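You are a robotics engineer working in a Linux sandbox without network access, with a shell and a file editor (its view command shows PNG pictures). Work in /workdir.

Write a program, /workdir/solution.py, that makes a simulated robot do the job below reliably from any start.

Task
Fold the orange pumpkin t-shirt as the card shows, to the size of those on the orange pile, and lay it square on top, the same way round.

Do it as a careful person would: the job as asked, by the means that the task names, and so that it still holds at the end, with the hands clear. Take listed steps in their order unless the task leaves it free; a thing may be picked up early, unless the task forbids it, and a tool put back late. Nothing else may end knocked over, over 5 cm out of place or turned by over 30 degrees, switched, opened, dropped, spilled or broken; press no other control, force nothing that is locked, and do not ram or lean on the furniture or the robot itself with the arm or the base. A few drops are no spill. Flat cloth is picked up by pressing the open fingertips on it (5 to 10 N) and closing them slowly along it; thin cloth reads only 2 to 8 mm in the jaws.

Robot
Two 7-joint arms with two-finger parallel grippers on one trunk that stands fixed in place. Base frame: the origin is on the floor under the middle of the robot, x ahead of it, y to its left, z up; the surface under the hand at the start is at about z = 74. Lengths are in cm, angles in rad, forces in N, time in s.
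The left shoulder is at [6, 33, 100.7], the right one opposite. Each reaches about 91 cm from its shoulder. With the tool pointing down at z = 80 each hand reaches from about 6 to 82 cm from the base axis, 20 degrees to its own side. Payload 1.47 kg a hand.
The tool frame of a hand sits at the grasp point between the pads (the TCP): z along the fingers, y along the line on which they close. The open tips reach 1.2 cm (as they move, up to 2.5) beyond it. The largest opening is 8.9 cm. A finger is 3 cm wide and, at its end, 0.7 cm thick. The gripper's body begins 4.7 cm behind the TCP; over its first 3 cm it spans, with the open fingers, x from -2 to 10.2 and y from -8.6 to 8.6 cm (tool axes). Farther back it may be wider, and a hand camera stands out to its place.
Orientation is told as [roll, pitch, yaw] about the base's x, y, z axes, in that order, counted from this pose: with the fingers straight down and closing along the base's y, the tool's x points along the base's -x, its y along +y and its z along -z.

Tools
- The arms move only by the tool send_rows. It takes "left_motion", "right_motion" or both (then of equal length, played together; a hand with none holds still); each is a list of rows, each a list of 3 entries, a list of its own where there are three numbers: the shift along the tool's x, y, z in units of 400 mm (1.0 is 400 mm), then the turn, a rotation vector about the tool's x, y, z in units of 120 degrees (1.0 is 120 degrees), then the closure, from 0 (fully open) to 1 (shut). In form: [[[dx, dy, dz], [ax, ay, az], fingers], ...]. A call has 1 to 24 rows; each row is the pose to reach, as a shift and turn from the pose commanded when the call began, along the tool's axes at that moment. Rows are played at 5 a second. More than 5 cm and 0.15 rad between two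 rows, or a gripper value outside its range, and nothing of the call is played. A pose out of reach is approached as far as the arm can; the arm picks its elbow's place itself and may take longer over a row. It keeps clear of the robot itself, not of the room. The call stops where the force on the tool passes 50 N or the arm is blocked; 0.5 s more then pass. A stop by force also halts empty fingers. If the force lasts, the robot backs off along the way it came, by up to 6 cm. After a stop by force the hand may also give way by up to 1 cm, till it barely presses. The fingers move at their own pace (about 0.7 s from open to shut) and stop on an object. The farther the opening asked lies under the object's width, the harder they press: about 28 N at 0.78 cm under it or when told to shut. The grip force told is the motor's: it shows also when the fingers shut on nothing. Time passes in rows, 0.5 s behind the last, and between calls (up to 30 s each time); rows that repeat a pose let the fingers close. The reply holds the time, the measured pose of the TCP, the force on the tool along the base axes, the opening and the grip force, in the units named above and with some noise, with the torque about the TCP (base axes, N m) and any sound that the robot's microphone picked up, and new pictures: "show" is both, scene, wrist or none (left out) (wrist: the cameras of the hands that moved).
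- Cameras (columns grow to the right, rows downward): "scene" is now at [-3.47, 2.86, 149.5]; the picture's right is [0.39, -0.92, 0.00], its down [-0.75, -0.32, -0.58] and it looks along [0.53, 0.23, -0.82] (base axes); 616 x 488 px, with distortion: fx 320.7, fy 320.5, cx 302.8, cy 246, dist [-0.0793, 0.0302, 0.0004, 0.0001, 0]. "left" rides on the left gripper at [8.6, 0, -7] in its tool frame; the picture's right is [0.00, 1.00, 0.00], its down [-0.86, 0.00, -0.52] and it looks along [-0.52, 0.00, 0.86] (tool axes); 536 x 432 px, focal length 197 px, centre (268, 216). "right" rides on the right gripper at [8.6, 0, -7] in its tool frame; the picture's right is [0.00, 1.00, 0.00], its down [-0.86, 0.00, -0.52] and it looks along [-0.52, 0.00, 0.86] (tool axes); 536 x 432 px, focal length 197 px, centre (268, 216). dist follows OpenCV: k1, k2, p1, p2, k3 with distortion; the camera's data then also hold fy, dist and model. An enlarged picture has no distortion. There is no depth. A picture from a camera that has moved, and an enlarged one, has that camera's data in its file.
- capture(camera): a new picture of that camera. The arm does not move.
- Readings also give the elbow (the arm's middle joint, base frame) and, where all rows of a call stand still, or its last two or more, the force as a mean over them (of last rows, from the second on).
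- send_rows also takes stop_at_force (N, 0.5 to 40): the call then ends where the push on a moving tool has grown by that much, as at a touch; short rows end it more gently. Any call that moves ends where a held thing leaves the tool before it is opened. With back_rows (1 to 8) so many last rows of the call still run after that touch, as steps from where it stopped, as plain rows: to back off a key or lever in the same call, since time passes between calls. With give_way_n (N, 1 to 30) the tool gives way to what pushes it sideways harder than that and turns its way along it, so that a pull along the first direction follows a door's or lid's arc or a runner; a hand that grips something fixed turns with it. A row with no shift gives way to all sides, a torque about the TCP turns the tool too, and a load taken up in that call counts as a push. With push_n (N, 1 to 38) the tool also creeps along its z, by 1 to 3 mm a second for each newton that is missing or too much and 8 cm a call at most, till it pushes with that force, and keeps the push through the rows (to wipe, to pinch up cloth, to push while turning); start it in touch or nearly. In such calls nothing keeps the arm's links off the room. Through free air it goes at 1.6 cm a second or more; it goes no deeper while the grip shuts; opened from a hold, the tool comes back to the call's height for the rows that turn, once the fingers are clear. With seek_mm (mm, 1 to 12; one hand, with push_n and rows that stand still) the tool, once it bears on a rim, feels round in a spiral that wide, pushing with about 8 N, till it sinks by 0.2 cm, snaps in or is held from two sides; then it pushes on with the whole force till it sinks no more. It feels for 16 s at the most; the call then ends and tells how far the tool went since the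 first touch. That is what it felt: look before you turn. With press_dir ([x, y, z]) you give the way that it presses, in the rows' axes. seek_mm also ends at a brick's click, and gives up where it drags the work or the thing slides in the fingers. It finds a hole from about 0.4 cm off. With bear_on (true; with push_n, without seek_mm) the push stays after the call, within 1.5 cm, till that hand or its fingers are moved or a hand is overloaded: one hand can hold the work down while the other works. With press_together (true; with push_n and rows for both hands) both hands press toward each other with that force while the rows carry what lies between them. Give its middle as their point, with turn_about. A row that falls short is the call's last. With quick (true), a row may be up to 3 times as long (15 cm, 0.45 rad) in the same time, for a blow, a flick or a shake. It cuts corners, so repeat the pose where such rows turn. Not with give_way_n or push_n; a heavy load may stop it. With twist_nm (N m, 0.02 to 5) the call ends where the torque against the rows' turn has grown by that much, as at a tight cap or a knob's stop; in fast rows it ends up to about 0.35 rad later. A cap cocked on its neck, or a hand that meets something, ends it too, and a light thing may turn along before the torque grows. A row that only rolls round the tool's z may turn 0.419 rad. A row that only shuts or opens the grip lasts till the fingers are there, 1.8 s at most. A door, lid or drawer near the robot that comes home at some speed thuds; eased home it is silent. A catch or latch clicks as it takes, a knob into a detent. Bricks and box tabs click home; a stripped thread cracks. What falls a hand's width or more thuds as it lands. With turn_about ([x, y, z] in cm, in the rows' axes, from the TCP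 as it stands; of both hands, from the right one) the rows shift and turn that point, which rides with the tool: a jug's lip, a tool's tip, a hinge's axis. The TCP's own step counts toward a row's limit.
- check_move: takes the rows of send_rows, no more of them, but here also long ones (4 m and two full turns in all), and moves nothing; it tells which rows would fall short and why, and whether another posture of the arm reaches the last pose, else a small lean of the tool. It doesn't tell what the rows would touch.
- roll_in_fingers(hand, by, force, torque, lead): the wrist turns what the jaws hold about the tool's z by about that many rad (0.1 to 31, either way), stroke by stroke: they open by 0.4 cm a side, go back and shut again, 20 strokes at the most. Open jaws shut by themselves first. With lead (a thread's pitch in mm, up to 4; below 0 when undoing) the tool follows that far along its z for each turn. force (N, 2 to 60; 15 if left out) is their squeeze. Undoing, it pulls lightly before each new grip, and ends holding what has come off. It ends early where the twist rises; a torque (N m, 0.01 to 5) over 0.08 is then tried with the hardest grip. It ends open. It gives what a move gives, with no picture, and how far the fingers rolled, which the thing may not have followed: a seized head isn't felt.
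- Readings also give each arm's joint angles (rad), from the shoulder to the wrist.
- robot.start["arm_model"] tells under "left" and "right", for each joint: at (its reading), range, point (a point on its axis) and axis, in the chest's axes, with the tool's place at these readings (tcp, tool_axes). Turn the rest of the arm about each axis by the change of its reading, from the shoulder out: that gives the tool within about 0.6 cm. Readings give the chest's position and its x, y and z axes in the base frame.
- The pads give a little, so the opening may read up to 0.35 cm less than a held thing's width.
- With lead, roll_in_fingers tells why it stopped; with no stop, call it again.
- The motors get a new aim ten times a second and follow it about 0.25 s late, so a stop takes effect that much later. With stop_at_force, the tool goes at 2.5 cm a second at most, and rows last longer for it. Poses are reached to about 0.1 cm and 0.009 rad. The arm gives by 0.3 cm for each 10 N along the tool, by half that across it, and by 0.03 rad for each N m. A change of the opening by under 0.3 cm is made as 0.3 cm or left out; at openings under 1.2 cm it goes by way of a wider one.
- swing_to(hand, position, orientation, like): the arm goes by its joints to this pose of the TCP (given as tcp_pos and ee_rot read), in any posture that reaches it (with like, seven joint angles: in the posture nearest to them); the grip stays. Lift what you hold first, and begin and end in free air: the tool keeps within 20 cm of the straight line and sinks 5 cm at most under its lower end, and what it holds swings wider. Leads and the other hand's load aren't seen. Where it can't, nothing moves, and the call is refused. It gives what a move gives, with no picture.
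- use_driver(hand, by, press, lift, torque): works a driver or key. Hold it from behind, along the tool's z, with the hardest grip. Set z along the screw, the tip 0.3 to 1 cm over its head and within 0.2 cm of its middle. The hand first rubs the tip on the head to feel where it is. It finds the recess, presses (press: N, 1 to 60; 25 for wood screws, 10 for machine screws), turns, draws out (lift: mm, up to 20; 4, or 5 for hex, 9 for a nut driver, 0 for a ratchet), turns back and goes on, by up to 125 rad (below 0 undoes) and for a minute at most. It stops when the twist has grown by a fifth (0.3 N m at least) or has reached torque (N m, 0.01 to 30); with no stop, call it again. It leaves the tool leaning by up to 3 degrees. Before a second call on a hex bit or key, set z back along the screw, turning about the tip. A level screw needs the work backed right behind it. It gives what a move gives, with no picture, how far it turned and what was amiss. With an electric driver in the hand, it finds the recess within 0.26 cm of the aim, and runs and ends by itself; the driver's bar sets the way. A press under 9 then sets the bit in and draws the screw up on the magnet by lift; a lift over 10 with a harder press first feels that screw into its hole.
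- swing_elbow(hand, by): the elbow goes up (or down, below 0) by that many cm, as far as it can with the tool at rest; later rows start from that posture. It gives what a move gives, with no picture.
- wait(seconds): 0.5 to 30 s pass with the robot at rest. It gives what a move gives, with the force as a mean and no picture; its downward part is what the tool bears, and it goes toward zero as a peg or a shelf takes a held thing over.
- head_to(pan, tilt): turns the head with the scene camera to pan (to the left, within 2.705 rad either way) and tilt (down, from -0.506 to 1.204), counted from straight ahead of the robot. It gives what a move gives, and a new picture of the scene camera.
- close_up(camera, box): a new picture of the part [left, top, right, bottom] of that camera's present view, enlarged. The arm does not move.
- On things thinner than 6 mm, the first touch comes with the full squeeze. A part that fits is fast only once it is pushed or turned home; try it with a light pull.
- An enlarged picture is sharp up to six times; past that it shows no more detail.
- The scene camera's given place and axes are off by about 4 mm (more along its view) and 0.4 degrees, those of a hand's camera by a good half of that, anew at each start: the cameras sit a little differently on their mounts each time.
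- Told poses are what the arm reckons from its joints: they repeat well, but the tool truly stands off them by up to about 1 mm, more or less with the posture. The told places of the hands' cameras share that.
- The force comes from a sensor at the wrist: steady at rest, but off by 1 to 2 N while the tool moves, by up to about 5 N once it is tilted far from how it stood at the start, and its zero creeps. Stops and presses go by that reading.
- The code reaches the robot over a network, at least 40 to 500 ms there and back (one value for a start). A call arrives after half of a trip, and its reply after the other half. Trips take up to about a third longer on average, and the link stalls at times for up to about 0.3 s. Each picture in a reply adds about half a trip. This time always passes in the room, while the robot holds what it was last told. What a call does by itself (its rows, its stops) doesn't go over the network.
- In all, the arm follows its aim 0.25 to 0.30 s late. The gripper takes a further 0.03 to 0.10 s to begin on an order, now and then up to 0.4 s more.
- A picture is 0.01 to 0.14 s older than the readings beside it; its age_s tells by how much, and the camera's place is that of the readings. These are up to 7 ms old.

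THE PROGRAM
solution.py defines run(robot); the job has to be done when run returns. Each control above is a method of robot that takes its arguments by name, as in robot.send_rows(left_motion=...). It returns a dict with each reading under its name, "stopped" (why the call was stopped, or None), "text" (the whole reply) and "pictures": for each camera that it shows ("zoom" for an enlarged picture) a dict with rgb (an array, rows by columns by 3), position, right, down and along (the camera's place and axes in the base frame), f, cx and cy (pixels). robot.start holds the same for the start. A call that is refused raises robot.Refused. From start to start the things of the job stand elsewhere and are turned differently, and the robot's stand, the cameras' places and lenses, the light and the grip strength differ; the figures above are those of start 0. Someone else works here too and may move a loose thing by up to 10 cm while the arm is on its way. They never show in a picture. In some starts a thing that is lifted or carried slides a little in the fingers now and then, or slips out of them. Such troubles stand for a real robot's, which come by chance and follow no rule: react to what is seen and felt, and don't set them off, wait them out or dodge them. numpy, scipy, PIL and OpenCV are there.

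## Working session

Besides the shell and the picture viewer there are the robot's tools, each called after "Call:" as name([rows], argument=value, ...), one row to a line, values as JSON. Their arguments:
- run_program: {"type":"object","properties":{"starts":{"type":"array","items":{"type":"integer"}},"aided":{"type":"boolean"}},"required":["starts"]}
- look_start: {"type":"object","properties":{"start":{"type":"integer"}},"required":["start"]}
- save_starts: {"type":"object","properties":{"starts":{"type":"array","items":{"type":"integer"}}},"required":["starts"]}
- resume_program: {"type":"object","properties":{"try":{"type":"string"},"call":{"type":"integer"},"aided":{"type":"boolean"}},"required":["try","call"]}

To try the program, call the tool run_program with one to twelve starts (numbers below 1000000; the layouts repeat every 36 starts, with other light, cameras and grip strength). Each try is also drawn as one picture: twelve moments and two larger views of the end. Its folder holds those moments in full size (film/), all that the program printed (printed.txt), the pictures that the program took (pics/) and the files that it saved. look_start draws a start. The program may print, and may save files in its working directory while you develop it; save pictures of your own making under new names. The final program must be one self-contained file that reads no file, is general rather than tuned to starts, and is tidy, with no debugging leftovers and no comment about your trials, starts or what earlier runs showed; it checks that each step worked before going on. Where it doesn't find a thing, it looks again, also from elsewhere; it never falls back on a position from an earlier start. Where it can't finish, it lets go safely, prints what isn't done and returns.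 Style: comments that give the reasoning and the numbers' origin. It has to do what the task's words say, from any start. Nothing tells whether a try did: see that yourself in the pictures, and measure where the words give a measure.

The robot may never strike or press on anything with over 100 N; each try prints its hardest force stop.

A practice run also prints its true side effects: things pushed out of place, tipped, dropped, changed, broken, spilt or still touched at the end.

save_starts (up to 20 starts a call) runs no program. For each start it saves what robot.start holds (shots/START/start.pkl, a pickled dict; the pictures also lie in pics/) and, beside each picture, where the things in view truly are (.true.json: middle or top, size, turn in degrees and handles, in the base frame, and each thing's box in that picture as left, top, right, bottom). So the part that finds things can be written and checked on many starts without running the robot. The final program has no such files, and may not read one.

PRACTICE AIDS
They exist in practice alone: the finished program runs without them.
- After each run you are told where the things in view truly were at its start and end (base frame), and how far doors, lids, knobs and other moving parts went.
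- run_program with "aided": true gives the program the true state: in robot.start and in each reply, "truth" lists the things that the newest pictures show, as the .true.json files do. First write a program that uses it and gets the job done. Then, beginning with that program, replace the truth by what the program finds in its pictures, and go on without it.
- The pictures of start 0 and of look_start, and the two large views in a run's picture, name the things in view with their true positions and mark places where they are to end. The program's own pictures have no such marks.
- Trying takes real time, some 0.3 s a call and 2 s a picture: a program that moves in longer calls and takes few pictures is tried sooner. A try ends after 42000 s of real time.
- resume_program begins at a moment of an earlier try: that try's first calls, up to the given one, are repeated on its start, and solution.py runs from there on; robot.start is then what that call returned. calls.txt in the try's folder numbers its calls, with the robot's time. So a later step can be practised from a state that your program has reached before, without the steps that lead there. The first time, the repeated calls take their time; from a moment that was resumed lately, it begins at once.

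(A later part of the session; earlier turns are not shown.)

```bash
cd /workdir && cat src/d_job.py
```

```text
# ---------------------------------------------------------------------------- the job

PARKED = Pose(35 - 24j, 20, 60 * DEG)  # the right hand, out of the left camera's way
# Lying nearly across the robot, the shirt has its hem by the right hand and its sleeves by the
# left one, and just fits between the table's edge and the card, which stands 45 cm behind that.
LAID_ALONG = turn(70 * DEG)
TAPER = 0.6  # the hem end is folded this much narrower, so that it stays hidden under the front
SPACING = 6.0  # hands back to back stand this far to either side of the middle
SPLAY = 4 * DEG  # and they lean apart, for the wrists are thicker than the hands
PILE_TOP = 4.0

Grip = namedtuple("Grip", "edge inward yaw bite lean", defaults=(0j,))


def eased(count):
    """Parts of a way, up to 1, that begin and end slowly."""
    part = np.arange(1, count + 1) / count
    return part * part * (3 - 2 * part)


class Job:
    def __init__(self, robot):
        self.robot = robot
        self.arms = Arms(robot)
        self.edge = None  # x of the table's near edge
        self.limit = None  # y of the nearest thing to the right of the shirt
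        self.shirt = None  # its Shape, as last seen
        self.face_up = None
        self.pile = None  # the pile's Shape, as last seen
        self.home = None  # and where it belongs, while it is away from there
        self.laid = False
        self.doubted = None  # an outline that seemed to have moved

    # ------------------------------------------------------------------------ looking

    def picture(self):
        return self.robot.capture(camera="left")["pictures"]["left"]

    def look(self, at, yaw, height):
        """A picture from over a place."""
        self.arms.travel({"right": PARKED, "left": look_pose(at, yaw, height)})
        self.arms.settle()
        return self.picture()

    def cloths(self, view, least):
        """Outlines of orange things on the table; the floor beyond it is nearly orange too."""
        return view.outlines(view.orange & (PLAN.real > self.edge), least)

    def piles(self, view):
        """Folded shirts, face up. Their print lies toward the fold, away from the collar."""
        return [fit(o, PACKET, [unit(o.mean() - view.ink(o).mean())])
                for o in self.cloths(view, 200) if area(o) < 550 and view.printed(o)]

    def survey(self):
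        """Find the table's edge, the shirt, the room there is beside it, and the pile."""
        for at in (55 + 30j, 55 + 48j, 48 + 15j):
            view = View(self.look(at, 0, 58))
            self.edge = view.table_edge(at)
            if self.edge is None:
                continue
            shapes = [fit(o, SPREAD, turn(np.arange(8) * 45 * DEG)) for o in self.cloths(view, 700)]
            self.shirt = min(shapes, key=lambda shape: shape.misfit, default=None)
            self.pile = min(self.piles(View(view.picture, PILE_TOP)), key=lambda shape: shape.misfit, default=self.pile)
            if self.pile is None or self.shirt is None or self.shirt.misfit > 1.5:
                continue
            outline = self.shirt.place(self.shirt.outline)
            beside = (abs(PLAN.real - self.edge - 21) < 19) & (PLAN.imag < outline.imag.min() - 1)
            things = view.outlines(beside & (view.paleness(at) < 0.55), 10)
            self.limit = max([outline.imag.min() - 20] + [thing.imag.max() for thing in things])
            self.face_up = view.printed(outline)
            return
        raise Failed("the spread shirt or its pile is not to be seen")

    def see_shirt(self, middle, along):
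        """Look at the shirt, which should lie about there, and tell by its area how far it is folded."""
        for height in (46, 56, 46):
            view = View(self.look(middle, 70 * DEG, height), 0.8)
            outlines = [o for o in self.cloths(view, 200)
                        if o.mean().imag > self.limit and (area(o) > 550 or not view.printed(o))]
            if not outlines:
                middle = (middle + complex(self.edge + 20, self.limit + 30)) / 2
                continue
            outline = min(outlines, key=lambda o: abs(o.mean() - middle))
            model = min((SPREAD, ONE_SIDE_IN, STRIP, PACKET), key=lambda m: abs(area(m) - area(outline)))
            shirt = fit(outline, model, along * turn(np.array([0, 0.5, 1])))
            if abs(outline.mean() - middle) < 12 and shirt.misfit < 2.2:
                self.shirt, self.face_up = shirt, view.printed(outline)
                return
            middle = outline.mean()
        raise Failed("the shirt does not lie in any shape of the card")

    def see_pile(self, near):
        """Look straight down on the pile, so that its sides add nothing to its outline."""
        for height in (40, 40, 56, 40):
            view = View(self.look(near, 0, height), PILE_TOP + 1.5 * self.laid)
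            pile = min(self.piles(view), key=lambda shape: abs(shape.origin - near), default=None)
            if pile is None:
                continue
            if abs(pile.origin - near) < 5 and pile.misfit < 1.8:
                return pile
            near = pile.origin
        raise Failed("the pile is not to be seen")

    # ------------------------------------------------------------------------ handling

    def press_on(self, shape, goals, force, height=0.8):
        """Set the fingers on a thing, and see that nobody has moved it while they were on their way."""
        self.arms.press(goals, force)
        outline = shape.place(shape.outline)
        confirmed = self.doubted is not None and abs(self.doubted.mean() - outline.mean()) < 1
        if not confirmed and View(self.picture(), height).strays(outline) > 1.7:
            self.doubted = outline
            raise Failed("the cloth does not lie where it was seen")

    def pinch(self, grips):
        """Take edges of the cloth: one finger stands on it, bite from its edge, and stays there
        while the other one comes over the table from outside and sweeps the edge up against it."""
        outside = 0.9  # more than the pictures are off by
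        arms = self.arms
        self.press_on(self.shirt, {
            hand: Pose(g.edge + g.inward * (g.bite - outside) / 2, 1.3, g.yaw, g.lean, g.bite + outside)
            for hand, g in grips.items()}, 7)
        arms.move({hand: arms.pose[hand].moved(g.inward * (arms.pose[hand].gap / 2 - 0.2), gap=0)
                   for hand, g in grips.items()}, rows=8, push=7)
        self.check_hold()

    def check_hold(self):
        for hand in HANDS:
            if not self.arms.holds(hand):
                raise Failed(f"the {hand} hand does not hold the shirt")

    def follow(self, stations, speed):
        self.arms.move({hand: [station[hand] for station in stations] for hand in HANDS}, speed)

    def reached(self, stations):
        return int(np.argmin([station["left"].distance(self.arms.pose["left"]) for station in stations]))

    def lift(self, stations, speed):
        """Take the pinched cloth up. If a hand loses it, the other one puts it back the way it came."""
        start = {hand: self.arms.pose[hand].moved(up=1.5) for hand in HANDS}
        try:
            self.follow(stations, speed)
            self.check_hold()
        except Failed:
            self.follow(stations[:self.reached(stations)][::-1] + [start], speed)
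            raise

    def lay(self, stations, speed):
        """Bring the held cloth down. If a hand loses it now, the other one goes on with it."""
        try:
            self.follow(stations, speed)
        except Failed:
            self.follow(stations[self.reached(stations):], speed)

    def let_go(self, away):
        """Open and draw off over the cloth's edge, which strokes the pinched lip flat."""
        arms = self.arms
        arms.move({hand: arms.pose[hand].moved(0.8 * away[hand], gap=3) for hand in HANDS}, rows=3)
        arms.move({hand: arms.pose[hand].moved(4 * away[hand], 0.5) for hand in HANDS}, 10)

    def set_down(self):
        """After a mishap: lower whatever is still held, and open the hands."""
        arms = self.arms
        shut = {hand: pose for hand, pose in arms.pose.items() if pose.gap == 0}
        if shut:
            with suppress(Failed):
                arms.move({hand: pose._replace(z=min(pose.z, PILE_TOP + 3)) for hand, pose in shut.items()}, 10)
            arms.move({hand: arms.pose[hand]._replace(gap=4) for hand in shut}, rows=4)

    def slide(self, points, facing, frames):
        """Press both hands lightly on points of the shirt and slide it through (origin, bearing)s.
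        The open fingers stand across the shirt, where they hold its flaps down."""
        arms, shirt = self.arms, self.shirt

        def pose(hand, origin, bearing, z):
            return Pose(origin + turn(bearing) * points[hand], z, bearing + facing)

        self.press_on(shirt, {hand: pose(hand, shirt.origin, shirt.bearing(), 1.2) for hand in HANDS}, 4)
        arms.move({hand: [pose(hand, *frame, arms.pose[hand].z) for frame in frames] for hand in HANDS}, 10, push=4)
        origin, bearing = frames[-1]
        self.see_shirt(origin + turn(bearing) * shirt.model.mean(), turn(bearing))

    def side_grip(self, near, inward, bite):
        """A grip on the shirt's edge near a point of it, with the camera toward the collar."""
        shirt = self.shirt
        way = shirt.along * unit(inward)
        return Grip(shirt.place(shirt.edge(near, -inward)), way, closing_along(way, shirt.bearing()), bite)

    def end_grips(self, near, bite, scoop=0):
        """Both hands, back to back, on the end of the shirt that lies away from the robot."""
        shirt = self.shirt
        ahead = -shirt.along
        return {hand: Grip(shirt.place(shirt.edge(near - 1j * SPACING * side, -1)), shirt.along,
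                           np.angle(ahead) + side * 90 * DEG, bite, -ahead * (scoop + 1j * side * SPLAY))
                for hand, side in SIDE.items()}

    # ------------------------------------------------------------------------ the card's steps

    def flip(self):
        """Lift the shirt by its right side till it hangs, and lay it down toward the robot."""
        arms, shirt = self.arms, self.shirt
        grips = {"left": self.side_grip(28.3 - 23j, 1j, 3), "right": self.side_grip(2 - HEM, 1j, 3)}
        self.pinch(grips)
        # It hangs with the collar end a little low, or the shoulders would curl round.
        tilt = turn(12 * DEG)
        first, last = shirt.along / tilt, LAID_ALONG * tilt
        origin = complex(self.edge + 15, self.limit + 7.5)
        start, end = arms.pose["right"].at, origin + LAID_ALONG * (2 + 12j)
        span = (arms.pose["left"].at - start) / first
        drop = ((shirt.place(shirt.outline) - start) / first).imag.max()
        swing = np.angle(last / first)
        near = 1j * last

        def both(at, z, swung, rolled, lean):
            """The right hand there, and the left one where the shirt, turned so far, has its grip."""
            poses = {}
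            for hand, grip in grips.items():
                offset = span if hand == "left" else 0j
                mirror = -2 * np.angle(grip.inward / (1j * first)) * rolled / 180
                poses[hand] = Pose(
                    at + first * turn(swing * swung) * complex(offset.real, offset.imag * np.cos(rolled * DEG)),
                    z - offset.imag * np.sin(rolled * DEG), grip.yaw + swing * swung + mirror, -near * lean * DEG, 0)
            return poses

        top = end - near * (drop - 1)
        self.lift([both(start, 2.2, 0, 20, 0), both(start + 3j * first, 10, 0.1, 60, 0),
                   both(0.55 * start + 0.45 * top, 0.75 * drop, 0.7, 80, 25), both(top, drop + 0.5, 1, 90, 40)], 16)
        self.lay([both(end - near * drop * out, drop * high, 1, rolled, lean) for out, high, rolled, lean in (
            (0.85, 0.9, 92, 40), (0.46, 0.53, 110, 30), (0.17, 0.24, 140, 15), (0, 0.07, 180, 0))], 16)
        self.let_go({hand: 1j * LAID_ALONG for hand in HANDS})
        self.see_shirt(origin + LAID_ALONG * SPREAD.mean(), LAID_ALONG)

    def fold_side(self, side):
        """Fold the left (1) or right (-1) side in, by its cuff and its hem corner."""
        arms, shirt = self.arms, self.shirt

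        def own(point):
            return complex(point.real, side * point.imag)

        # The middle line runs up to the collar: from the hem's middle, or beside the first fold.
        collar = (shirt.corner(NECK, 1 + 0.2j, 2.5) + shirt.corner(NECK.conjugate(), 1 - 0.2j, 2.5)) / 2
        left, right = shirt.edge(3 + (HEM if side > 0 else 0.5j * WIDTH), 1j), shirt.edge(3 - HEM, -1j)
        foot = (left + right) / 2 if side > 0 else left - 0.5j * (WIDTH - TAPER)
        shirt = self.shirt = shirt.reframed(foot - 3, collar)
        grips = {"left": self.side_grip(own(0.35 * CUFF_LOW + 0.65 * CUFF_TOP), own(-1j * (CUFF_TOP - CUFF_LOW)), V["cuff"]),
                 "right": self.side_grip(shirt.corner(own(HEM), own(-1 + 1j)) + 2, own(-1j), 2.0)}
        self.pinch(grips)
        stations = []
        for part in eased(14):
            station = {}
            for hand, grip in grips.items():
                start = arms.pose[hand].at
                point = own((start - shirt.origin) / shirt.along)
                # The bend itself takes up 0.7 cm of the flap.
                radius = point.imag - (WIDTH - TAPER * (1 - point.real / 30)) / 2 - 0.35
                landing = 1.7 if hand == "right" else V["land"][side > 0]
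                across = -1j * side * shirt.along
                station[hand] = Pose(
                    start + across * radius * (1 - np.cos(np.pi * part)),
                    0.3 + (landing - 0.3) * part + 0.8 * radius * np.sin(np.pi * part),
                    grip.yaw - 2 * np.angle(grip.inward / across) * part, -across * 25 * DEG * part, 0)
            stations.append(station)
        self.lift(stations[:4], 24)
        self.lay(stations[4:], 24)
        self.let_go({hand: -shirt.along * np.conj(grip.inward / shirt.along) for hand, grip in grips.items()})
        self.see_shirt(shirt.place((ONE_SIDE_IN if side > 0 else STRIP).mean()), shirt.along)

    def draw_near(self):
        """Bring the far sleeve away from the card, so that the hand has room over it. The fingers
        stand by the leading edge: cloth that is drawn stays smooth, cloth that is pushed rucks."""
        self.slide({"left": 32 + 1.8j, "right": 7 + 1.8j}, 0, [(complex(self.edge + 11.5, self.limit + 8), 84 * DEG)])

    def strip_origin(self, bearing):
        """Where the hem lies, for the strip to have that bearing and its collar by the table's edge."""
        return complex(self.edge - 36 * np.cos(bearing) + 12 * np.sin(bearing), self.limit + 8 - 3.5 * np.cos(bearing))

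    def turn_strip(self):
        """Swing the hem away from the robot, so that the hands can take it side by side."""
        bearings = np.linspace(self.shirt.bearing(), np.pi, 6)[1:]
        self.slide({"left": 31, "right": 6}, -np.pi, [(self.strip_origin(bearing), bearing) for bearing in bearings])

    def fold_hem(self):
        """Draw the strip straight and wholly onto the table, then bring the hem up to the collar."""
        arms, shirt = self.arms, self.shirt
        self.pinch(self.end_grips(0, 2.4))
        start = dict(arms.pose)
        pull, radius = 5.0, 16.0

        def station(angle):
            return {hand: pose.moved(shirt.along * (radius * (1 - np.cos(angle)) - pull),
                                     z=1.5 + 1.7 * angle / np.pi + 0.85 * radius * np.sin(angle),
                                     lean=pose.lean - shirt.along * 15 * DEG * (1 - angle / np.pi))
                    for hand, pose in start.items()}

        self.lift([station(angle * DEG) for angle in range(0, 91, 10)], 14)
        self.lay([station(angle * DEG) for angle in range(100, 181, 10)], 14)
        self.let_go({hand: shirt.along for hand in HANDS})
        self.see_shirt(shirt.place(NECK.real - LENGTH / 2 - pull), shirt.along)

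    def fetch_pile(self):
        """The right hand cannot reach the pile: slide it beside the folded shirt for a while."""
        arms = self.arms
        pile = self.pile = self.see_pile(self.pile.origin)
        goal = complex(np.clip(pile.origin.real, 48, 50), self.shirt.place(self.shirt.outline).imag.max() + 11.5)
        self.press_on(pile, {"left": Pose(pile.origin, PILE_TOP + 0.5, pile.bearing())}, 4, PILE_TOP)
        self.home = self.home or pile
        arms.move({"left": arms.pose["left"]._replace(at=goal, yaw=0)}, 10, push=3)
        self.pile = self.see_pile(goal)

    def turn_onto_pile(self):
        """Lift the folded shirt by its fold till it hangs, and lay it on the pile, collar first."""
        arms, shirt, pile = self.arms, self.shirt, self.pile
        self.pinch(self.end_grips(-LENGTH / 2, 3.1, 12 * DEG))
        self.lift([{hand: arms.pose[hand].moved(shirt.along * back, z=z) for hand in HANDS}
                   for back, z in ((0.5, 4), (4, 11), (10, 17), (12, 21), (8, PILE_TOP + 21))], 14)
        self.picture()

        def both(u, z, lean):
            poses = {hand: Pose(pile.place(u + 1j * SPACING * side), PILE_TOP + z,
                                pile.bearing() + side * 90 * DEG, pile.along * (lean * DEG - 1j * side * SPLAY), 0)
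                     for hand, side in SIDE.items()}
            # Both hands lean alike, and only round the fold's own line, or they would wring it.
            more = in_reach("right", poses["right"], pile.along).lean - poses["right"].lean
            return {hand: pose._replace(lean=pose.lean + more) for hand, pose in poses.items()}

        self.lay([both(9.5, 21, 20), both(9.5, 17, 20)], 12)
        self.lay([both(2, 10, 20), both(-3, 4.5, 20), both(-7.2, 2.4, 20)], 9)
        arms.move({hand: arms.pose[hand].moved(-2.0 * pile.along, 0.8, gap=5) for hand in HANDS}, rows=4)
        self.laid = True
        arms.move({hand: arms.pose[hand].moved(-2.0 * pile.along, 5, lean=0j) for hand in HANDS}, 10)

    def push_home(self):
        """Push the pile back by its lowest shirt. The open fingers make a fence that steers it,
        as long as it goes the way that the fence faces."""
        arms, pile, home = self.arms, self.pile, self.home
        third = 1j * abs(home.origin - pile.origin) / 3
        a, b, c, d = pile.origin, pile.place(third), home.place(-third), home.origin

        def fence(origin, along, back=0.0):
            return Pose(origin - along * (0.5 + 1j * (10.3 + back)), 0.9, np.angle(1j * along), 1j * along * 24 * DEG)

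        arms.travel({"left": fence(pile.origin, pile.along, 4)})
        arms.move({"left": fence(pile.origin, pile.along)}, 5)
        arms.move({"left": [fence((1 - t) ** 3 * a + 3 * t * (1 - t) * ((1 - t) * b + t * c) + t ** 3 * d,
                                  unit((1 - t) ** 2 * (b - a) + 2 * t * (1 - t) * (c - b) + t ** 2 * (d - c)) / 1j)
                            for t in np.arange(1, 25) / 24]}, 12)
        arms.move({"left": fence(home.origin, home.along, 4)}, 10)

    def next_step(self):
        """Do what the shirt, as it was last seen, calls for."""
        shirt = self.shirt
        if shirt.model is SPREAD:
            self.flip() if self.face_up else self.fold_side(1)
        elif shirt.model is ONE_SIDE_IN:
            self.draw_near() if shirt.place(CUFF_TOP.conjugate()).real > self.edge + 41 else self.fold_side(-1)
        elif shirt.model is STRIP:
            astray = abs(shirt.origin - self.strip_origin(np.pi)) > 4 or abs(shirt.bearing() - np.pi) > 10 * DEG
            self.turn_strip() if astray else self.fold_hem()
        elif self.home is None:
            self.fetch_pile()
        else:
            self.turn_onto_pile()

    def fold_and_lay(self):
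        for _ in range(14):  # eight steps, and some to spare
            try:
                self.next_step()
            except Failed as trouble:
                print(f"Looking again, as {trouble}.")
                self.set_down()
                if not self.laid:
                    self.see_shirt(self.shirt.place(self.shirt.outline.mean()), self.shirt.along)
            if self.laid:
                return
        raise Failed("too many steps have gone wrong")
```

```bash
cd /workdir && cat dev/hook.py dev/devjob.py dev/t_all.py dev/mk.sh dev/sum.sh; cat dev/fake.py
```

```text
# ---- dev hooks
import time as _time, traceback as _tb
_T0 = _time.time()
_LOG = open("log.txt", "w")
def log(*a):
    print(*a, file=_LOG, flush=True)
def c1(z):
    return f"({z.real:.1f},{z.imag:.1f})"
class Spy:
    def __init__(s, robot):
        s._r = robot; s.start = robot.start; s.Refused = robot.Refused; s.n = 0; s.told = None; s.truth = robot.start.get("truth")
    def __getattr__(s, name):
        def call(**kw):
            s.n += 1
            who = [f.name for f in _tb.extract_stack() if f.filename.endswith("solution.py") and f.name not in ("call", "send", "move", "run", "order", "next_step", "fold_and_lay", "follow")]
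            try:
                r = getattr(s._r, name)(**kw)
            except s.Refused as e:
                log(s.n, name, who, "REFUSED", e); raise
            line = f"{s.n} {name} {'/'.join(who)} t={r.get('clock')} w={_time.time()-_T0:.0f}"
            if r.get("stopped"): line += " STOP " + r["stopped"]
            if "left_tcp_pos" in r:
                for h in HANDS:
                    if name == "send_rows" and h + "_motion" not in kw: continue
                    line += f"\n     {h[0]} {np.round(r[h+'_tcp_pos'],1).tolist()} F{r[h+'_force']} g{r[h+'_finger_gap']} q{np.round(r[h+'_joint angles'],1).tolist()}"
                extra = [l for l in r["text"].split("\n") if l and not l.startswith(("left_", "right_", "left joints", "right joints", "chest", "head", "clock", "truth"))]
                if extra: line += "\n     TEXT " + " | ".join(extra)[:400]
            if r.get("truth") and r.get("pictures"):
                s.truth = r["truth"]
                t = [[x.get(k) for k in ("centre", "top_z", "own_corners", "neck")] if x["name"].startswith("orange pump") else [x["centre"], x["yaw"]] for x in r["truth"] if "t-shirt" in x["name"]]
                if t != s.told: line += f"\n     TRUTH {t}"
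                s.told = t
            log(line)
            return r
        return call
def zoom(job, P, size=30, cam="scene"):
    P = np.array(P, float)
    if cam == "scene":
        if not hasattr(job, "scene"): job.scene = job.robot.start.get("pictures", {}).get("scene") or job.robot.capture(camera="scene")["pictures"]["scene"]
        c = job.scene; W, H = 616, 488
    else:
        p, R = job.arms.pose[cam].frame(); W, H = 536, 432
        c = dict(position=p + R @ [8.6, 0, -7], right=R @ [0, 1, 0], down=R @ [-.856, 0, -.517], along=R @ [-.517, 0, .856], f=197.2, cx=268, cy=216)
    d = P - c["position"]; z = d @ c["along"]
    u = c["cx"] + c["f"] * (d @ c["right"]) / z; v = c["cy"] + c["f"] * (d @ c["down"]) / z
    r = c["f"] * size / 2 / z
    try:
        return job.robot.close_up(camera=cam, box=[int(max(0, u - r * W / H)), int(max(0, v - r)), int(min(W, u + r * W / H)), int(min(H, v + r))])['pictures']['zoom']
    except job.robot.Refused:
        pass
def which(robot):
    """the start number, from the first pose"""
    p = robot.start.get("left_tcp_pos", [0, 0, 0])
    return min(STARTS, key=lambda s: np.linalg.norm(np.subtract(STARTS[s], p)))
STARTS = {0: [39.71, 41.65, 104.35], 1: [42.02, 45.41, 105.11], 2: [33.86, 52.75, 105.34], 3: [39.23, 49.15, 108.24], 4: [39.94, 50.02, 106.93], 5: [40.54, 43.21, 104.3], 6: [39.68, 50.33, 105.16], 7: [44.37, 46.22, 104.1], 8: [36.61, 53.19, 107.75], 9: [39.0, 51.06, 106.58], 10: [36.74, 44.43, 98.96], 11: [36.85, 49.43, 99.84], 12: [40.77, 49.33, 108.21], 13: [34.53, 45.08, 101.79], 14: [40.38, 48.27, 108.21], 15: [34.98, 44.78, 101.9], 16: [38.48, 51.23, 106.82], 17: [45.34, 48.78, 103.5], 18: [39.11, 51.38, 108.17], 19: [42.99, 47.45, 106.89]}
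class Dev(Job):
    def see_shirt(self, middle, along):
        Job.see_shirt(self, middle, along)
        s = self.shirt; o = s.outline; m = s.place(s.model.mean())
        log("SEEN", c1(s.origin), f"{np.angle(s.along)/DEG:.1f} off {c1((m-middle)/along)} misfit {s.misfit:.2f} area {area(o):.0f}/{area(s.model):.0f} up {self.face_up} u {o.real.min():.1f}..{o.real.max():.1f} v {o.imag.min():.1f}..{o.imag.max():.1f}", self.top())
        self.keep(s, zoom(self, [m.real, m.imag, 74], 28 if s.model is PACKET else 52, "left"), 1.5 if s.model is PACKET else .8)
    def top(self):
        return [t["top_z"] for t in self.robot.truth or [] if t["name"].startswith("orange pump")]
    def see_pile(self, near):
        s = Job.see_pile(self, near); o = s.outline
        log("SEEN PILE", c1(s.origin), f"{np.angle(s.along)/DEG:.1f} off {c1(s.origin-near)} misfit {s.misfit:.2f} u {o.real.min():.1f}..{o.real.max():.1f} v {o.imag.min():.1f}..{o.imag.max():.1f}", self.top())
        if self.laid:
            m = s.origin; self.keep(s, zoom(self, [m.real, m.imag, 79], 29, "left"), 6)
        return s
    def keep(self, s, p, h):
        if p is None: return
        mid, k = (0j, 16) if s.model is PACKET else (20 + 0j, 8)
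        g = (mid.real + (184 - np.arange(368))[:, None] / k) + 1j * ((200 - np.arange(400)) / k)
        W = s.place(g)
        rays = np.dstack([W.real, W.imag, np.full(W.shape, TABLE + h)]) - p['position']; d = rays @ p['along']
        im = cv2.remap(np.asarray(p['rgb']), (p['cx'] - .5 + p['f'] * (rays @ p['right']) / d).astype(np.float32), (p['cy'] - .5 + p['f'] * (rays @ p['down']) / d).astype(np.float32), cv2.INTER_CUBIC)[:, :, ::-1].copy()
        for q in s.model[::3]: cv2.circle(im, (int(200 - q.imag * k), int(184 - (q - mid).real * k)), 1, (255, 0, 0), -1)
        self.kept = getattr(self, "kept", 0) + 1
        cv2.imwrite(f"k{self.kept:02d}.png", im)
_strays = View.strays
def _s(self, o):
    r = _strays(self, o); log(f"strays {r:.2f}"); return r
View.strays = _s
V = dict(cuff=3.0, land=(3.2, 2.5))
def run(robot):
    import os
    s = int(os.getcwd().split("start")[-1])
    V.update({41: dict(land=(2.3, 1.7)), 55: dict(land=(2.3, 1.7))}.get(s, {}))
    robot = Spy(robot)
    job = Dev(robot)
    try:
        job.survey(); log("NOTE", V, job.face_up, job.edge, job.limit, c1(job.pile.origin))
        job.fold_and_lay()
        job.see_pile(job.pile.origin)
        zoom(job, [job.pile.origin.real, job.pile.origin.imag, 78], 28)
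        job.push_home()
        job.see_pile(job.home.origin)
    except Failed as e: print(e); log(_tb.format_exc())
#!/bin/bash
cd /workdir; cat src/*.py dev/hook.py dev/devjob.py dev/$1.py > solution.py; python3 -m py_compile solution.py
#!/bin/bash
# summary of runs
cd /workdir
for d in runs/$1_*; do echo "== $d"; grep -E "SEEN|TEXT|STOP|REFUSED|face up|NOTE|Error" $d/log.txt | cut -c1-250; grep TRUTH $d/log.txt | tail -1 | cut -c1-260; cat $d/printed.txt; done
# a crude stand-in for the robot: perfect kinematics, pictures drawn from a scripted list of cloth states
import sys, types
src=open(sys.argv[1]).read()
M=types.ModuleType('m'); import os; os.makedirs('/tmp/fk/start7',exist_ok=True); os.chdir('/tmp/fk/start7'); exec(compile(src,'solution.py','exec'),M.__dict__)
globals().update({k:v for k,v in M.__dict__.items() if not k.startswith('__')})
import traceback
EDGE,LIM,HOME,FAULT=float(sys.argv[2]),float(sys.argv[3]),complex(sys.argv[4]),sys.argv[5:]
class Fake:
    class Refused(Exception): pass
    def __init__(s):
        s.p={'left':Pose(40+42j,29,np.pi).frame(),'right':Pose(39+4j,31,np.pi).frame()}; s.gap={'left':8.9,'right':8.9}; s.f={h:0 for h in HANDS}
        s.yaw={h:np.pi for h in HANDS}
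        s.shirt=(SPREAD,complex(EDGE+3,LIM+40),1+0j,True); s.pile=(HOME,turn(.1)); s.start=s.read(); s.t=0; s.count={}; s.lost=False; s.roll={h:[0,0] for h in HANDS}; s.lean={}
    def read(s):
        r={'stopped':None,'text':'','clock':getattr(s,'t',0)}
        for h in HANDS:
            p,R=s.p[h]; r[h+'_tcp_pos']=np.array(p); r[h+'_ee_rot']=Rotation.from_matrix(R@TOOL_DOWN).as_euler('xyz'); r[h+'_force']=[0,0,s.f[h]]
            s.yaw[h]+=np.angle(complex(*R[:2,0])/turn(s.yaw[h]))
            q7=SIDE[h]*(s.yaw[h]-np.angle(outward(h,complex(*(p-24.7*R[:,2])[:2]))))
            if hasattr(s,'roll'): s.roll[h]=[min(s.roll[h][0],q7),max(s.roll[h][1],q7)]
            r[h+'_finger_gap']=s.gap[h] if s.gap[h]>.3 else 0 if s.lost and h=='right' else .3; r[h+'_joint angles']=[0,0,0,2,0,1,q7]
        return r
    def wait(s,seconds): s.t+=seconds; return s.read()
    def swing_to(s,hand,position,orientation,like): s.p[hand]=(np.array(position),Rotation.from_euler('xyz',orientation).as_matrix()@TOOL_DOWN); return s.read()
    def send_rows(s,push_n=0,**kw):
        who=[f.name for f in traceback.extract_stack()]; stop=None
        step=[w for w in who if w in('flip','fold_side','draw_near','turn_strip','fold_hem','fetch_pile','turn_onto_pile','push_home')]; step=step[0] if step else ''
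        for h in HANDS:
            rows=kw.get(h+'_motion')
            if not rows: continue
            assert len(rows)<=24
            p,R=s.p[h]; lp,lR=p,R
            for d,a,g in rows:
                q,Q=p+R@np.array(d)*40,R@Rotation.from_rotvec(np.array(a)*120*DEG).as_matrix()
                assert np.linalg.norm(q-lp)<=5 and Rotation.from_matrix(lR.T@Q).magnitude()<=.15,(who,np.linalg.norm(q-lp))
                lp,lR=q,Q
            s.p[h]=(q,Q); s.gap[h]=8.9*(1-g); s.f[h]=push_n; n=len(rows)
            if 'pinch' in who and push_n: s.lean[step+h[0]]=round(np.arccos(-Q[2,2]-1e-9)/DEG)
        s.t+=n/5+.7
        for f in list(FAULT):
            a,b,c=f.split(':')
            if a==step and b in who:
                FAULT.remove(f)
                if c=='lost': s.lost=True; stop='lost'
                if c=='miss': s.lost=True
                if c=='stop': stop='force'
                if c=='refuse': raise s.Refused('no')
                if c=='shirt': s.shirt=(s.shirt[0],s.shirt[1]+3+4j,*s.shirt[2:])
                if c=='pile': s.pile=(s.pile[0]+3-3j,s.pile[1])
                if c=='gone': s.shirt=None
        m=s.shirt and s.shirt[0]
        if 'see_shirt' in who or 'see_pile' in who: s.lost=False
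        elif 'lay' in who and s.shirt:
            o,a=s.shirt[1:3]
            if step=='flip': s.shirt=(SPREAD,complex(EDGE+15,LIM+7.5),LAID_ALONG,False)
            if step=='fold_side' and not stop: s.shirt=(ONE_SIDE_IN if m is SPREAD else STRIP,o,a,False)
            if step=='fold_hem' and m is STRIP: s.shirt=(PACKET,o+a*25,a,False)
            if step=='turn_onto_pile': s.shirt=None
        elif push_n and 'press' not in who:
            if step=='draw_near': s.shirt=(m,complex(EDGE+11.5,LIM+8),turn(84*DEG),False)
            if step=='turn_strip': s.shirt=(m,complex(EDGE+36,LIM+11.5),turn(181*DEG),False)
            if step=='fetch_pile': s.pile=(complex(*s.p['left'][0][:2]),1+0j)
        if step=='push_home' and 'travel' not in who and n>6:
            p,R=s.p['left']; t=p+1.24*R[:,2]; d=unit(complex(*R[:2,2])); s.pile=(complex(*t[:2])+10.3*d,d/1j)
        r=s.read(); r['stopped']=stop; return r
    def capture(s,camera):
        p,R=s.p['left']; c=dict(position=p+R@[8.6,0,-7],right=R@[0,1,0],down=R@[-.856,0,-.517],along=R@[-.517,0,.856],f=197.2,cx=268,cy=216)
        v,u=np.mgrid[:432,:536]; d=((u+.5-268)/197.2)[...,None]*c['right']+((v+.5-216)/197.2)[...,None]*c['down']+c['along']
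        def at(h): k=(74+h-c['position'][2])/np.minimum(d[...,2],-1e-3); return c['position'][0]+k*d[...,0]+1j*(c['position'][1]+k*d[...,1])
        def inside(poly,W):
            g=np.zeros((800,800),np.uint8); cv2.fillPoly(g,[np.round(xy(poly)*8+400).astype(np.int32)],1)
            return g[np.clip(W.imag*8+400.5,0,799).astype(int),np.clip(W.real*8+400.5,0,799).astype(int)]>0
        W=at(0); im=np.where((W.real>EDGE)[...,None],[220,215,205],[50,45,40]).astype(np.uint8)
        im[(abs(W.real-EDGE-15)<5)&(abs(W.imag-LIM+2.4)<2.4)]=[100,50,150]
        if s.shirt:
            m,o,a,up=s.shirt; Z=(at(.6)-o)/a; im[inside(m,Z)]=[210,110,50]
            if up: im[(abs(Z.real-26)<1)&(abs(Z.imag)<4)]=[60,50,45]
        Z=(at(4)-s.pile[0])/s.pile[1]; im[inside(PACKET,Z)]=[210,110,50]; im[(abs(Z.real+3.5)<1)&(abs(Z.imag)<4)]=[60,50,45]
        return {'pictures':{camera:dict(c,rgb=im)}}
    def close_up(s,camera,box): return {'pictures':{'zoom':s.capture('left')['pictures']['left']}}
f=Fake(); M.run(f); print('t',round(f.t),'pile',np.round(f.pile[0],1),'shirt',f.shirt and round(area(f.shirt[0])),'roll',{h:np.round(v,2).tolist() for h,v in f.roll.items()},f.lean,'unused',FAULT)
```

```bash
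cd /workdir && dev/sum.sh 032; ls runs/032_start53
```

```text
== runs/032_start37
NOTE {'cuff': 3.0, 'land': (3.2, 2.5)} True 34.59999999999991 -4.999999999999574 (51.9,68.1)
SEEN (48.1,2.0) 68.9 off (-1.0,0.9) misfit 0.88 area 1158/1279 up False u 0.6..39.2 v -21.6..22.3 [75.9]
SEEN (47.6,2.1) 68.0 off (-0.2,0.2) misfit 0.85 area 863/965 up False u 0.2..39.3 v -21.6..7.8 [76.8]
SEEN (46.3,3.0) 84.3 off (0.0,-0.1) misfit 0.82 area 865/965 up False u 0.2..39.1 v -22.4..7.9 [76.4]
SEEN (47.1,2.7) 85.3 off (-0.2,-0.3) misfit 0.82 area 571/651 up False u 0.5..39.1 v -8.2..8.2 [77.0]
66 send_rows turn_strip/slide/see_shirt/see_shirt/look/travel t=136.3 w=1195 STOP stopped in row 8 (left hand): the force on the tool passed its limit at 62 N (the readings are from after the stop) (hand on the other arm); the commanded pose is now t
     TEXT stops so far: 1, the hardest at 62 N | stopped in row 8 (left hand): the force on the tool passed its limit at 62 N (the readings are from after the stop) (hand on the other arm); the commanded pose is now the measured one
67 swing_to turn_strip/slide/see_shirt/see_shirt/look/travel/swing t=138.1 w=1197 STOP stopped (left hand): the force on the tool passed its limit at 58 N (the readings are from after the stop) (hand on the other arm); the commanded pose is now the m
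     TEXT stops so far: 2, the hardest at 62 N | stopped (left hand): the force on the tool passed its limit at 58 N (the readings are from after the stop) (hand on the other arm); the commanded pose is now the measured one
68 swing_to ['turn_strip', 'slide', 'see_shirt', 'see_shirt', 'look', 'travel', 'swing'] REFUSED it found no way there; nothing moved
69 send_rows see_shirt/see_shirt/look/travel t=139.7 w=1198 STOP stopped in row 3 (left hand): the force on the tool passed its limit at 96 N (the readings are from after the stop) (hand on the other arm); the commanded pose is now the measured one
     TEXT the right wrist leant on something, up to 17 N | stops so far: 3, the hardest at 96 N | stopped in row 3 (left hand): the force on the tool passed its limit at 96 N (the readings are from after the stop) (hand on the other arm); the command
     TEXT stops so far: 3, the hardest at 96 N
     TEXT stops so far: 3, the hardest at 96 N
     TEXT stops so far: 3, the hardest at 96 N
     TEXT stops so far: 3, the hardest at 96 N
     TEXT stops so far: 3, the hardest at 96 N
SEEN (71.9,7.0) -179.2 off (-14.3,-5.2) misfit 1.19 area 542/651 up False u 1.6..37.2 v -8.2..8.1 [76.9]
     TEXT stops so far: 3, the hardest at 96 N
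     TEXT stops so far: 3, the hardest at 96 N
     TEXT stops so far: 3, the hardest at 96 N
     TEXT stops so far: 3, the hardest at 96 N
     TEXT stops so far: 3, the hardest at 96 N
     TEXT stops so far: 3, the hardest at 96 N
     TEXT stops so far: 3, the hardest at 96 N
     TEXT stops so far: 3, the hardest at 96 N
     TEXT stops so far: 3, the hardest at 96 N
     TEXT stops so far: 3, the hardest at 96 N
     TEXT stops so far: 3, the hardest at 96 N
SEEN (46.0,6.3) -179.4 off (0.2,0.4) misfit 0.35 area 297/310 up False u -9.9..9.4 v -8.2..8.5 [77.8]
     TEXT stops so far: 3, the hardest at 96 N
     TEXT stops so far: 3, the hardest at 96 N
SEEN PILE (51.9,69.7) -1.6 off (-0.0,1.5) misfit 0.67 u -9.5..8.6 v -8.3..8.5 [77.8]
     TEXT stops so far: 3, the hardest at 96 N
     TEXT stops so far: 3, the hardest at 96 N
     TEXT stops so far: 3, the hardest at 96 N
     TEXT stops so far: 3, the hardest at 96 N
     TEXT stops so far: 3, the hardest at 96 N
     TEXT stops so far: 3, the hardest at 96 N
     TEXT stops so far: 3, the hardest at 96 N
     TEXT stops so far: 3, the hardest at 96 N
SEEN PILE (49.9,26.4) -0.5 off (-0.1,0.3) misfit 0.69 u -9.4..8.7 v -8.2..8.4 [77.8]
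     TEXT stops so far: 3, the hardest at 96 N
     TEXT stops so far: 3, the hardest at 96 N
     TEXT stops so far: 3, the hardest at 96 N
     TEXT stops so far: 3, the hardest at 96 N
     TEXT stops so far: 3, the hardest at 96 N
     TEXT stops so far: 3, the hardest at 96 N
     TEXT stops so far: 3, the hardest at 96 N
     TEXT stops so far: 3, the hardest at 96 N
     TEXT stops so far: 3, the hardest at 96 N
     TEXT stops so far: 3, the hardest at 96 N
     TEXT stops so far: 3, the hardest at 96 N
     TEXT stops so far: 3, the hardest at 96 N
SEEN PILE (50.1,26.2) -0.5 off (0.2,-0.2) misfit 0.56 u -10.1..9.5 v -8.6..8.4 [81.5]
     TEXT stops so far: 3, the hardest at 96 N
     TEXT stops so far: 3, the hardest at 96 N
     TEXT stops so far: 3, the hardest at 96 N
     TEXT stops so far: 3, the hardest at 96 N
     TEXT stops so far: 3, the hardest at 96 N
     TEXT stops so far: 3, the hardest at 96 N
     TEXT stops so far: 3, the hardest at 96 N
     TEXT stops so far: 3, the hardest at 96 N
SEEN PILE (52.3,69.2) 1.6 off (0.4,-0.5) misfit 0.55 u -10.0..9.6 v -8.7..8.4 [81.5]
     TRUTH [[[50.7, 69.3, 79.4], 81.5, [[59.0, 74.1, 78.7], [57.6, 65.7, 79.0], [54.3, 75.5, 80.0], [51.1, 63.9, 79.4]], [61.5, 69.2, 78.2]], [[51.7, 69.8, 77.0], -87.0]]
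Looking again, as it found no way there; nothing moved.
== runs/032_start41
NOTE {'cuff': 3.0, 'land': (2.3, 1.7)} True 29.39999999999993 0.40000000000050306 (50.1,74.4)
SEEN (42.4,7.4) 68.5 off (-1.1,1.2) misfit 0.83 area 1163/1279 up False u 0.6..39.3 v -22.2..22.4 [76.1]
SEEN (41.7,7.8) 67.2 off (-0.1,0.4) misfit 0.72 area 878/965 up False u 0.0..39.3 v -22.2..7.9 [77.9]
SEEN (41.0,8.4) 83.8 off (0.0,-0.1) misfit 0.72 area 877/965 up False u 0.2..39.1 v -22.7..8.0 [77.5]
SEEN (41.5,8.2) 84.4 off (-0.2,-0.3) misfit 0.76 area 574/651 up False u 0.2..39.0 v -8.2..8.2 [77.2]
SEEN (66.5,12.6) -179.1 off (-1.1,-0.4) misfit 1.21 area 541/651 up False u 1.6..37.0 v -8.2..8.2 [77.0]
SEEN (40.4,12.7) -179.0 off (0.4,-0.4) misfit 0.37 area 295/310 up False u -9.9..9.3 v -8.2..8.6 [77.5]
SEEN PILE (49.9,76.2) 1.2 off (-0.2,1.8) misfit 0.66 u -9.5..8.7 v -8.3..8.5 [77.5]
SEEN PILE (49.8,33.0) 0.4 off (-0.1,0.5) misfit 0.66 u -9.4..8.8 v -8.2..8.4 [77.5]
SEEN PILE (49.3,33.2) 0.8 off (-0.5,0.3) misfit 0.49 u -10.1..9.8 v -8.5..8.3 [81.3]
SEEN PILE (49.7,76.4) 4.8 off (-0.1,0.2) misfit 0.50 u -10.2..9.9 v -8.6..8.2 [81.3]
     TRUTH [[[48.6, 76.4, 79.3], 81.3, [[56.9, 80.6, 79.5], [56.6, 72.2, 79.6], [50.9, 82.3, 79.7], [52.0, 71.4, 79.3]], [59.2, 77.5, 78.2]], [[50.2, 76.3, 77.0], -84.0]]
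== runs/032_start53
NOTE {'cuff': 3.0, 'land': (3.2, 2.5)} True 25.399999999999945 -9.999999999999645 (42.3,62.5)
SEEN (39.5,-3.3) 69.8 off (-1.1,0.5) misfit 0.87 area 1162/1279 up False u 0.6..39.1 v -21.4..22.4 [76.0]
SEEN (39.2,-3.5) 68.7 off (-0.4,-0.0) misfit 1.14 area 832/965 up False u 0.4..39.2 v -20.7..7.7 [77.5]
SEEN (37.3,-2.1) 83.5 off (-0.1,-0.5) misfit 1.02 area 840/965 up False u 0.3..39.0 v -22.0..7.7 [77.6]
SEEN (38.2,-2.4) 85.0 off (-0.3,-0.7) misfit 0.87 area 568/651 up False u 0.6..39.0 v -8.4..8.4 [77.7]
67 send_rows turn_strip/slide/see_shirt/see_shirt/look/travel t=135.8 w=1309 STOP stopped in row 8 (right hand): the force on the tool passed its limit at 150 N (the readings are from after the stop) (hand on the other arm); the commanded pose is now
     TEXT the right wrist leant on something, up to 92 N | hardest press of base, trunk or arm so far: 64 N | stops so far: 1, the hardest at 150 N | stopped in row 8 (right hand): the force on the tool passed its limit at 150 N (the readings are fro
68 swing_to ['turn_strip', 'slide', 'see_shirt', 'see_shirt', 'look', 'travel', 'swing'] REFUSED it found no way there; nothing moved
     TEXT hardest press of base, trunk or arm so far: 64 N | stops so far: 1, the hardest at 150 N
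     TEXT hardest press of base, trunk or arm so far: 64 N | stops so far: 1, the hardest at 150 N
     TEXT hardest press of base, trunk or arm so far: 64 N | stops so far: 1, the hardest at 150 N
     TEXT hardest press of base, trunk or arm so far: 64 N | stops so far: 1, the hardest at 150 N
SEEN (62.9,1.1) 179.3 off (-14.5,-5.1) misfit 1.15 area 547/651 up False u 1.5..37.3 v -8.3..8.4 [77.3]
     TEXT hardest press of base, trunk or arm so far: 64 N | stops so far: 1, the hardest at 150 N
     TEXT hardest press of base, trunk or arm so far: 64 N | stops so far: 1, the hardest at 150 N
     TEXT hardest press of base, trunk or arm so far: 64 N | stops so far: 1, the hardest at 150 N
     TEXT hardest press of base, trunk or arm so far: 64 N | stops so far: 1, the hardest at 150 N
     TEXT hardest press of base, trunk or arm so far: 64 N | stops so far: 1, the hardest at 150 N
     TEXT hardest press of base, trunk or arm so far: 64 N | stops so far: 1, the hardest at 150 N
     TEXT hardest press of base, trunk or arm so far: 64 N | stops so far: 1, the hardest at 150 N
     TEXT hardest press of base, trunk or arm so far: 64 N | stops so far: 1, the hardest at 150 N
     TEXT hardest press of base, trunk or arm so far: 64 N | stops so far: 1, the hardest at 150 N
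     TEXT hardest press of base, trunk or arm so far: 64 N | stops so far: 1, the hardest at 150 N
     TEXT hardest press of base, trunk or arm so far: 64 N | stops so far: 1, the hardest at 150 N
     TEXT hardest press of base, trunk or arm so far: 64 N | stops so far: 1, the hardest at 150 N
     TEXT hardest press of base, trunk or arm so far: 64 N | stops so far: 1, the hardest at 150 N
SEEN (37.4,2.0) -179.6 off (-0.2,-0.6) misfit 0.33 area 295/310 up False u -9.9..9.4 v -8.3..8.6 [77.9]
     TEXT hardest press of base, trunk or arm so far: 64 N | stops so far: 1, the hardest at 150 N
     TEXT hardest press of base, trunk or arm so far: 64 N | stops so far: 1, the hardest at 150 N
SEEN PILE (41.6,64.0) 3.5 off (-0.6,1.5) misfit 0.70 u -9.5..8.8 v -8.4..8.5 [77.9]
     TEXT hardest press of base, trunk or arm so far: 64 N | stops so far: 1, the hardest at 150 N
     TEXT hardest press of base, trunk or arm so far: 64 N | stops so far: 1, the hardest at 150 N
     TEXT hardest press of base, trunk or arm so far: 64 N | stops so far: 1, the hardest at 150 N
     TEXT hardest press of base, trunk or arm so far: 64 N | stops so far: 1, the hardest at 150 N
     TEXT hardest press of base, trunk or arm so far: 64 N | stops so far: 1, the hardest at 150 N
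     TEXT hardest press of base, trunk or arm so far: 64 N | stops so far: 1, the hardest at 150 N
     TEXT hardest press of base, trunk or arm so far: 64 N | stops so far: 1, the hardest at 150 N
     TEXT hardest press of base, trunk or arm so far: 64 N | stops so far: 1, the hardest at 150 N
     TEXT hardest press of base, trunk or arm so far: 64 N | stops so far: 1, the hardest at 150 N
SEEN PILE (47.9,22.4) 0.1 off (-0.1,0.5) misfit 0.70 u -9.5..8.7 v -8.2..8.4 [77.9]
     TEXT hardest press of base, trunk or arm so far: 64 N | stops so far: 1, the hardest at 150 N
     TEXT hardest press of base, trunk or arm so far: 64 N | stops so far: 1, the hardest at 150 N
     TEXT hardest press of base, trunk or arm so far: 64 N | stops so far: 1, the hardest at 150 N
     TEXT hardest press of base, trunk or arm so far: 64 N | stops so far: 1, the hardest at 150 N
     TEXT hardest press of base, trunk or arm so far: 64 N | stops so far: 1, the hardest at 150 N
     TEXT hardest press of base, trunk or arm so far: 64 N | stops so far: 1, the hardest at 150 N
     TEXT hardest press of base, trunk or arm so far: 64 N | stops so far: 1, the hardest at 150 N
     TEXT hardest press of base, trunk or arm so far: 64 N | stops so far: 1, the hardest at 150 N
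     TEXT hardest press of base, trunk or arm so far: 64 N | stops so far: 1, the hardest at 150 N
     TEXT hardest press of base, trunk or arm so far: 64 N | stops so far: 1, the hardest at 150 N
     TEXT hardest press of base, trunk or arm so far: 64 N | stops so far: 1, the hardest at 150 N
     TEXT hardest press of base, trunk or arm so far: 64 N | stops so far: 1, the hardest at 150 N
SEEN PILE (48.3,22.0) -1.2 off (0.4,-0.4) misfit 0.51 u -10.0..9.4 v -8.5..8.7 [81.5]
     TEXT hardest press of base, trunk or arm so far: 64 N | stops so far: 1, the hardest at 150 N
     TEXT hardest press of base, trunk or arm so far: 64 N | stops so far: 1, the hardest at 150 N
     TEXT hardest press of base, trunk or arm so far: 64 N | stops so far: 1, the hardest at 150 N
     TEXT hardest press of base, trunk or arm so far: 64 N | stops so far: 1, the hardest at 150 N
     TEXT hardest press of base, trunk or arm so far: 64 N | stops so far: 1, the hardest at 150 N
     TEXT hardest press of base, trunk or arm so far: 64 N | stops so far: 1, the hardest at 150 N
     TEXT hardest press of base, trunk or arm so far: 64 N | stops so far: 1, the hardest at 150 N
     TEXT hardest press of base, trunk or arm so far: 64 N | stops so far: 1, the hardest at 150 N
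SEEN PILE (43.1,63.1) -9.2 off (1.4,-0.9) misfit 0.47 u -10.0..9.4 v -8.6..8.7 [81.4]
     TRUTH [[[41.5, 63.5, 79.4], 81.4, [[51.1, 67.5, 78.7], [48.8, 58.5, 78.6], [46.7, 67.3, 80.0], [42.5, 58.5, 79.6]], [51.7, 61.4, 78.2]], [[42.2, 64.1, 77.0], -96.0], [[41.8, 62.2, 75.0], -102.0]]
Looking again, as it found no way there; nothing moved.
== runs/032_start55
NOTE {'cuff': 3.0, 'land': (2.3, 1.7)} True 34.39999999999991 -9.799999999999642 (64.0,66.7)
SEEN (46.7,-2.8) 67.6 off (-1.4,1.5) misfit 0.94 area 1161/1279 up False u 0.3..39.0 v -23.0..22.5 [76.5]
SEEN (46.0,-2.6) 66.0 off (-0.2,0.4) misfit 0.85 area 870/965 up False u -0.7..39.2 v -22.8..7.8 [76.3]
SEEN (46.5,-2.0) 84.5 off (-0.1,-0.4) misfit 0.62 area 892/965 up False u -0.3..39.2 v -22.7..8.3 [75.9]
SEEN (46.6,-2.2) 84.6 off (-0.2,-0.5) misfit 0.73 area 581/651 up False u -0.1..39.3 v -8.3..8.4 [76.6]
65 send_rows turn_strip/slide/see_shirt/see_shirt/look/travel t=130.6 w=1257 STOP stopped in row 8 (left hand): the force on the tool passed its limit at 59 N (the readings are from after the stop) (hand on the other arm); the commanded pose is now t
     TEXT the right wrist leant on something, up to 20 N | stops so far: 1, the hardest at 59 N | stopped in row 8 (left hand): the force on the tool passed its limit at 59 N (the readings are from after the stop) (hand on the other arm); the command
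     TEXT stops so far: 1, the hardest at 59 N
     TEXT stops so far: 1, the hardest at 59 N
     TEXT stops so far: 1, the hardest at 59 N
SEEN (71.7,1.6) 179.7 off (-1.3,0.0) misfit 1.16 area 547/651 up False u 1.2..37.1 v -8.2..8.4 [76.3]
     TEXT stops so far: 1, the hardest at 59 N
     TEXT stops so far: 1, the hardest at 59 N
     TEXT stops so far: 1, the hardest at 59 N
     TEXT stops so far: 1, the hardest at 59 N
     TEXT stops so far: 1, the hardest at 59 N
     TEXT stops so far: 1, the hardest at 59 N
     TEXT stops so far: 1, the hardest at 59 N
     TEXT stops so far: 1, the hardest at 59 N
     TEXT stops so far: 1, the hardest at 59 N
     TEXT stops so far: 1, the hardest at 59 N
     TEXT stops so far: 1, the hardest at 59 N
SEEN (45.4,1.9) -178.7 off (0.6,-0.2) misfit 0.39 area 297/310 up False u -9.9..9.1 v -8.4..8.6 [77.6]
     TEXT stops so far: 1, the hardest at 59 N
     TEXT stops so far: 1, the hardest at 59 N
SEEN PILE (64.3,67.8) 1.8 off (0.3,1.1) misfit 0.55 u -9.6..8.8 v -8.4..8.7 [77.6]
     TEXT stops so far: 1, the hardest at 59 N
     TEXT stops so far: 1, the hardest at 59 N
     TEXT stops so far: 1, the hardest at 59 N
     TEXT stops so far: 1, the hardest at 59 N
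     TEXT stops so far: 1, the hardest at 59 N
     TEXT stops so far: 1, the hardest at 59 N
     TEXT stops so far: 1, the hardest at 59 N
     TEXT stops so far: 1, the hardest at 59 N
     TEXT stops so far: 1, the hardest at 59 N
SEEN PILE (50.0,22.0) -0.4 off (-0.0,0.3) misfit 0.56 u -9.6..8.8 v -8.4..8.6 [77.6]
     TEXT stops so far: 1, the hardest at 59 N
     TEXT stops so far: 1, the hardest at 59 N
     TEXT stops so far: 1, the hardest at 59 N
     TEXT stops so far: 1, the hardest at 59 N
     TEXT stops so far: 1, the hardest at 59 N
     TEXT stops so far: 1, the hardest at 59 N
     TEXT stops so far: 1, the hardest at 59 N
     TEXT stops so far: 1, the hardest at 59 N
     TEXT stops so far: 1, the hardest at 59 N
     TEXT stops so far: 1, the hardest at 59 N
     TEXT stops so far: 1, the hardest at 59 N
     TEXT stops so far: 1, the hardest at 59 N
SEEN PILE (49.9,22.0) -1.2 off (-0.1,0.0) misfit 0.48 u -10.1..9.6 v -8.6..8.3 [81.5]
     TEXT stops so far: 1, the hardest at 59 N
     TEXT stops so far: 1, the hardest at 59 N
     TEXT stops so far: 1, the hardest at 59 N
     TEXT stops so far: 1, the hardest at 59 N
     TEXT stops so far: 1, the hardest at 59 N
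     TEXT stops so far: 1, the hardest at 59 N
     TEXT stops so far: 1, the hardest at 59 N
     TEXT stops so far: 1, the hardest at 59 N
SEEN PILE (64.5,67.8) 4.7 off (0.2,-0.0) misfit 0.48 u -10.1..9.6 v -8.6..8.3 [81.4]
     TRUTH [[[63.2, 67.8, 79.3], 81.4, [[71.9, 71.9, 79.1], [71.8, 64.3, 78.4], [64.3, 74.7, 79.9], [65.8, 62.0, 79.1]], [73.5, 68.9, 78.3]], [[64.3, 67.9, 77.0], -84.0], [[64.0, 67.6, 75.0], -86.0]]
calls.txt
film
film.png
k01.png
k02.png
k03.png
k04.png
k05.png
k06.png
k07.png
k08.png
log.txt
pics
printed.txt
solution.py
```

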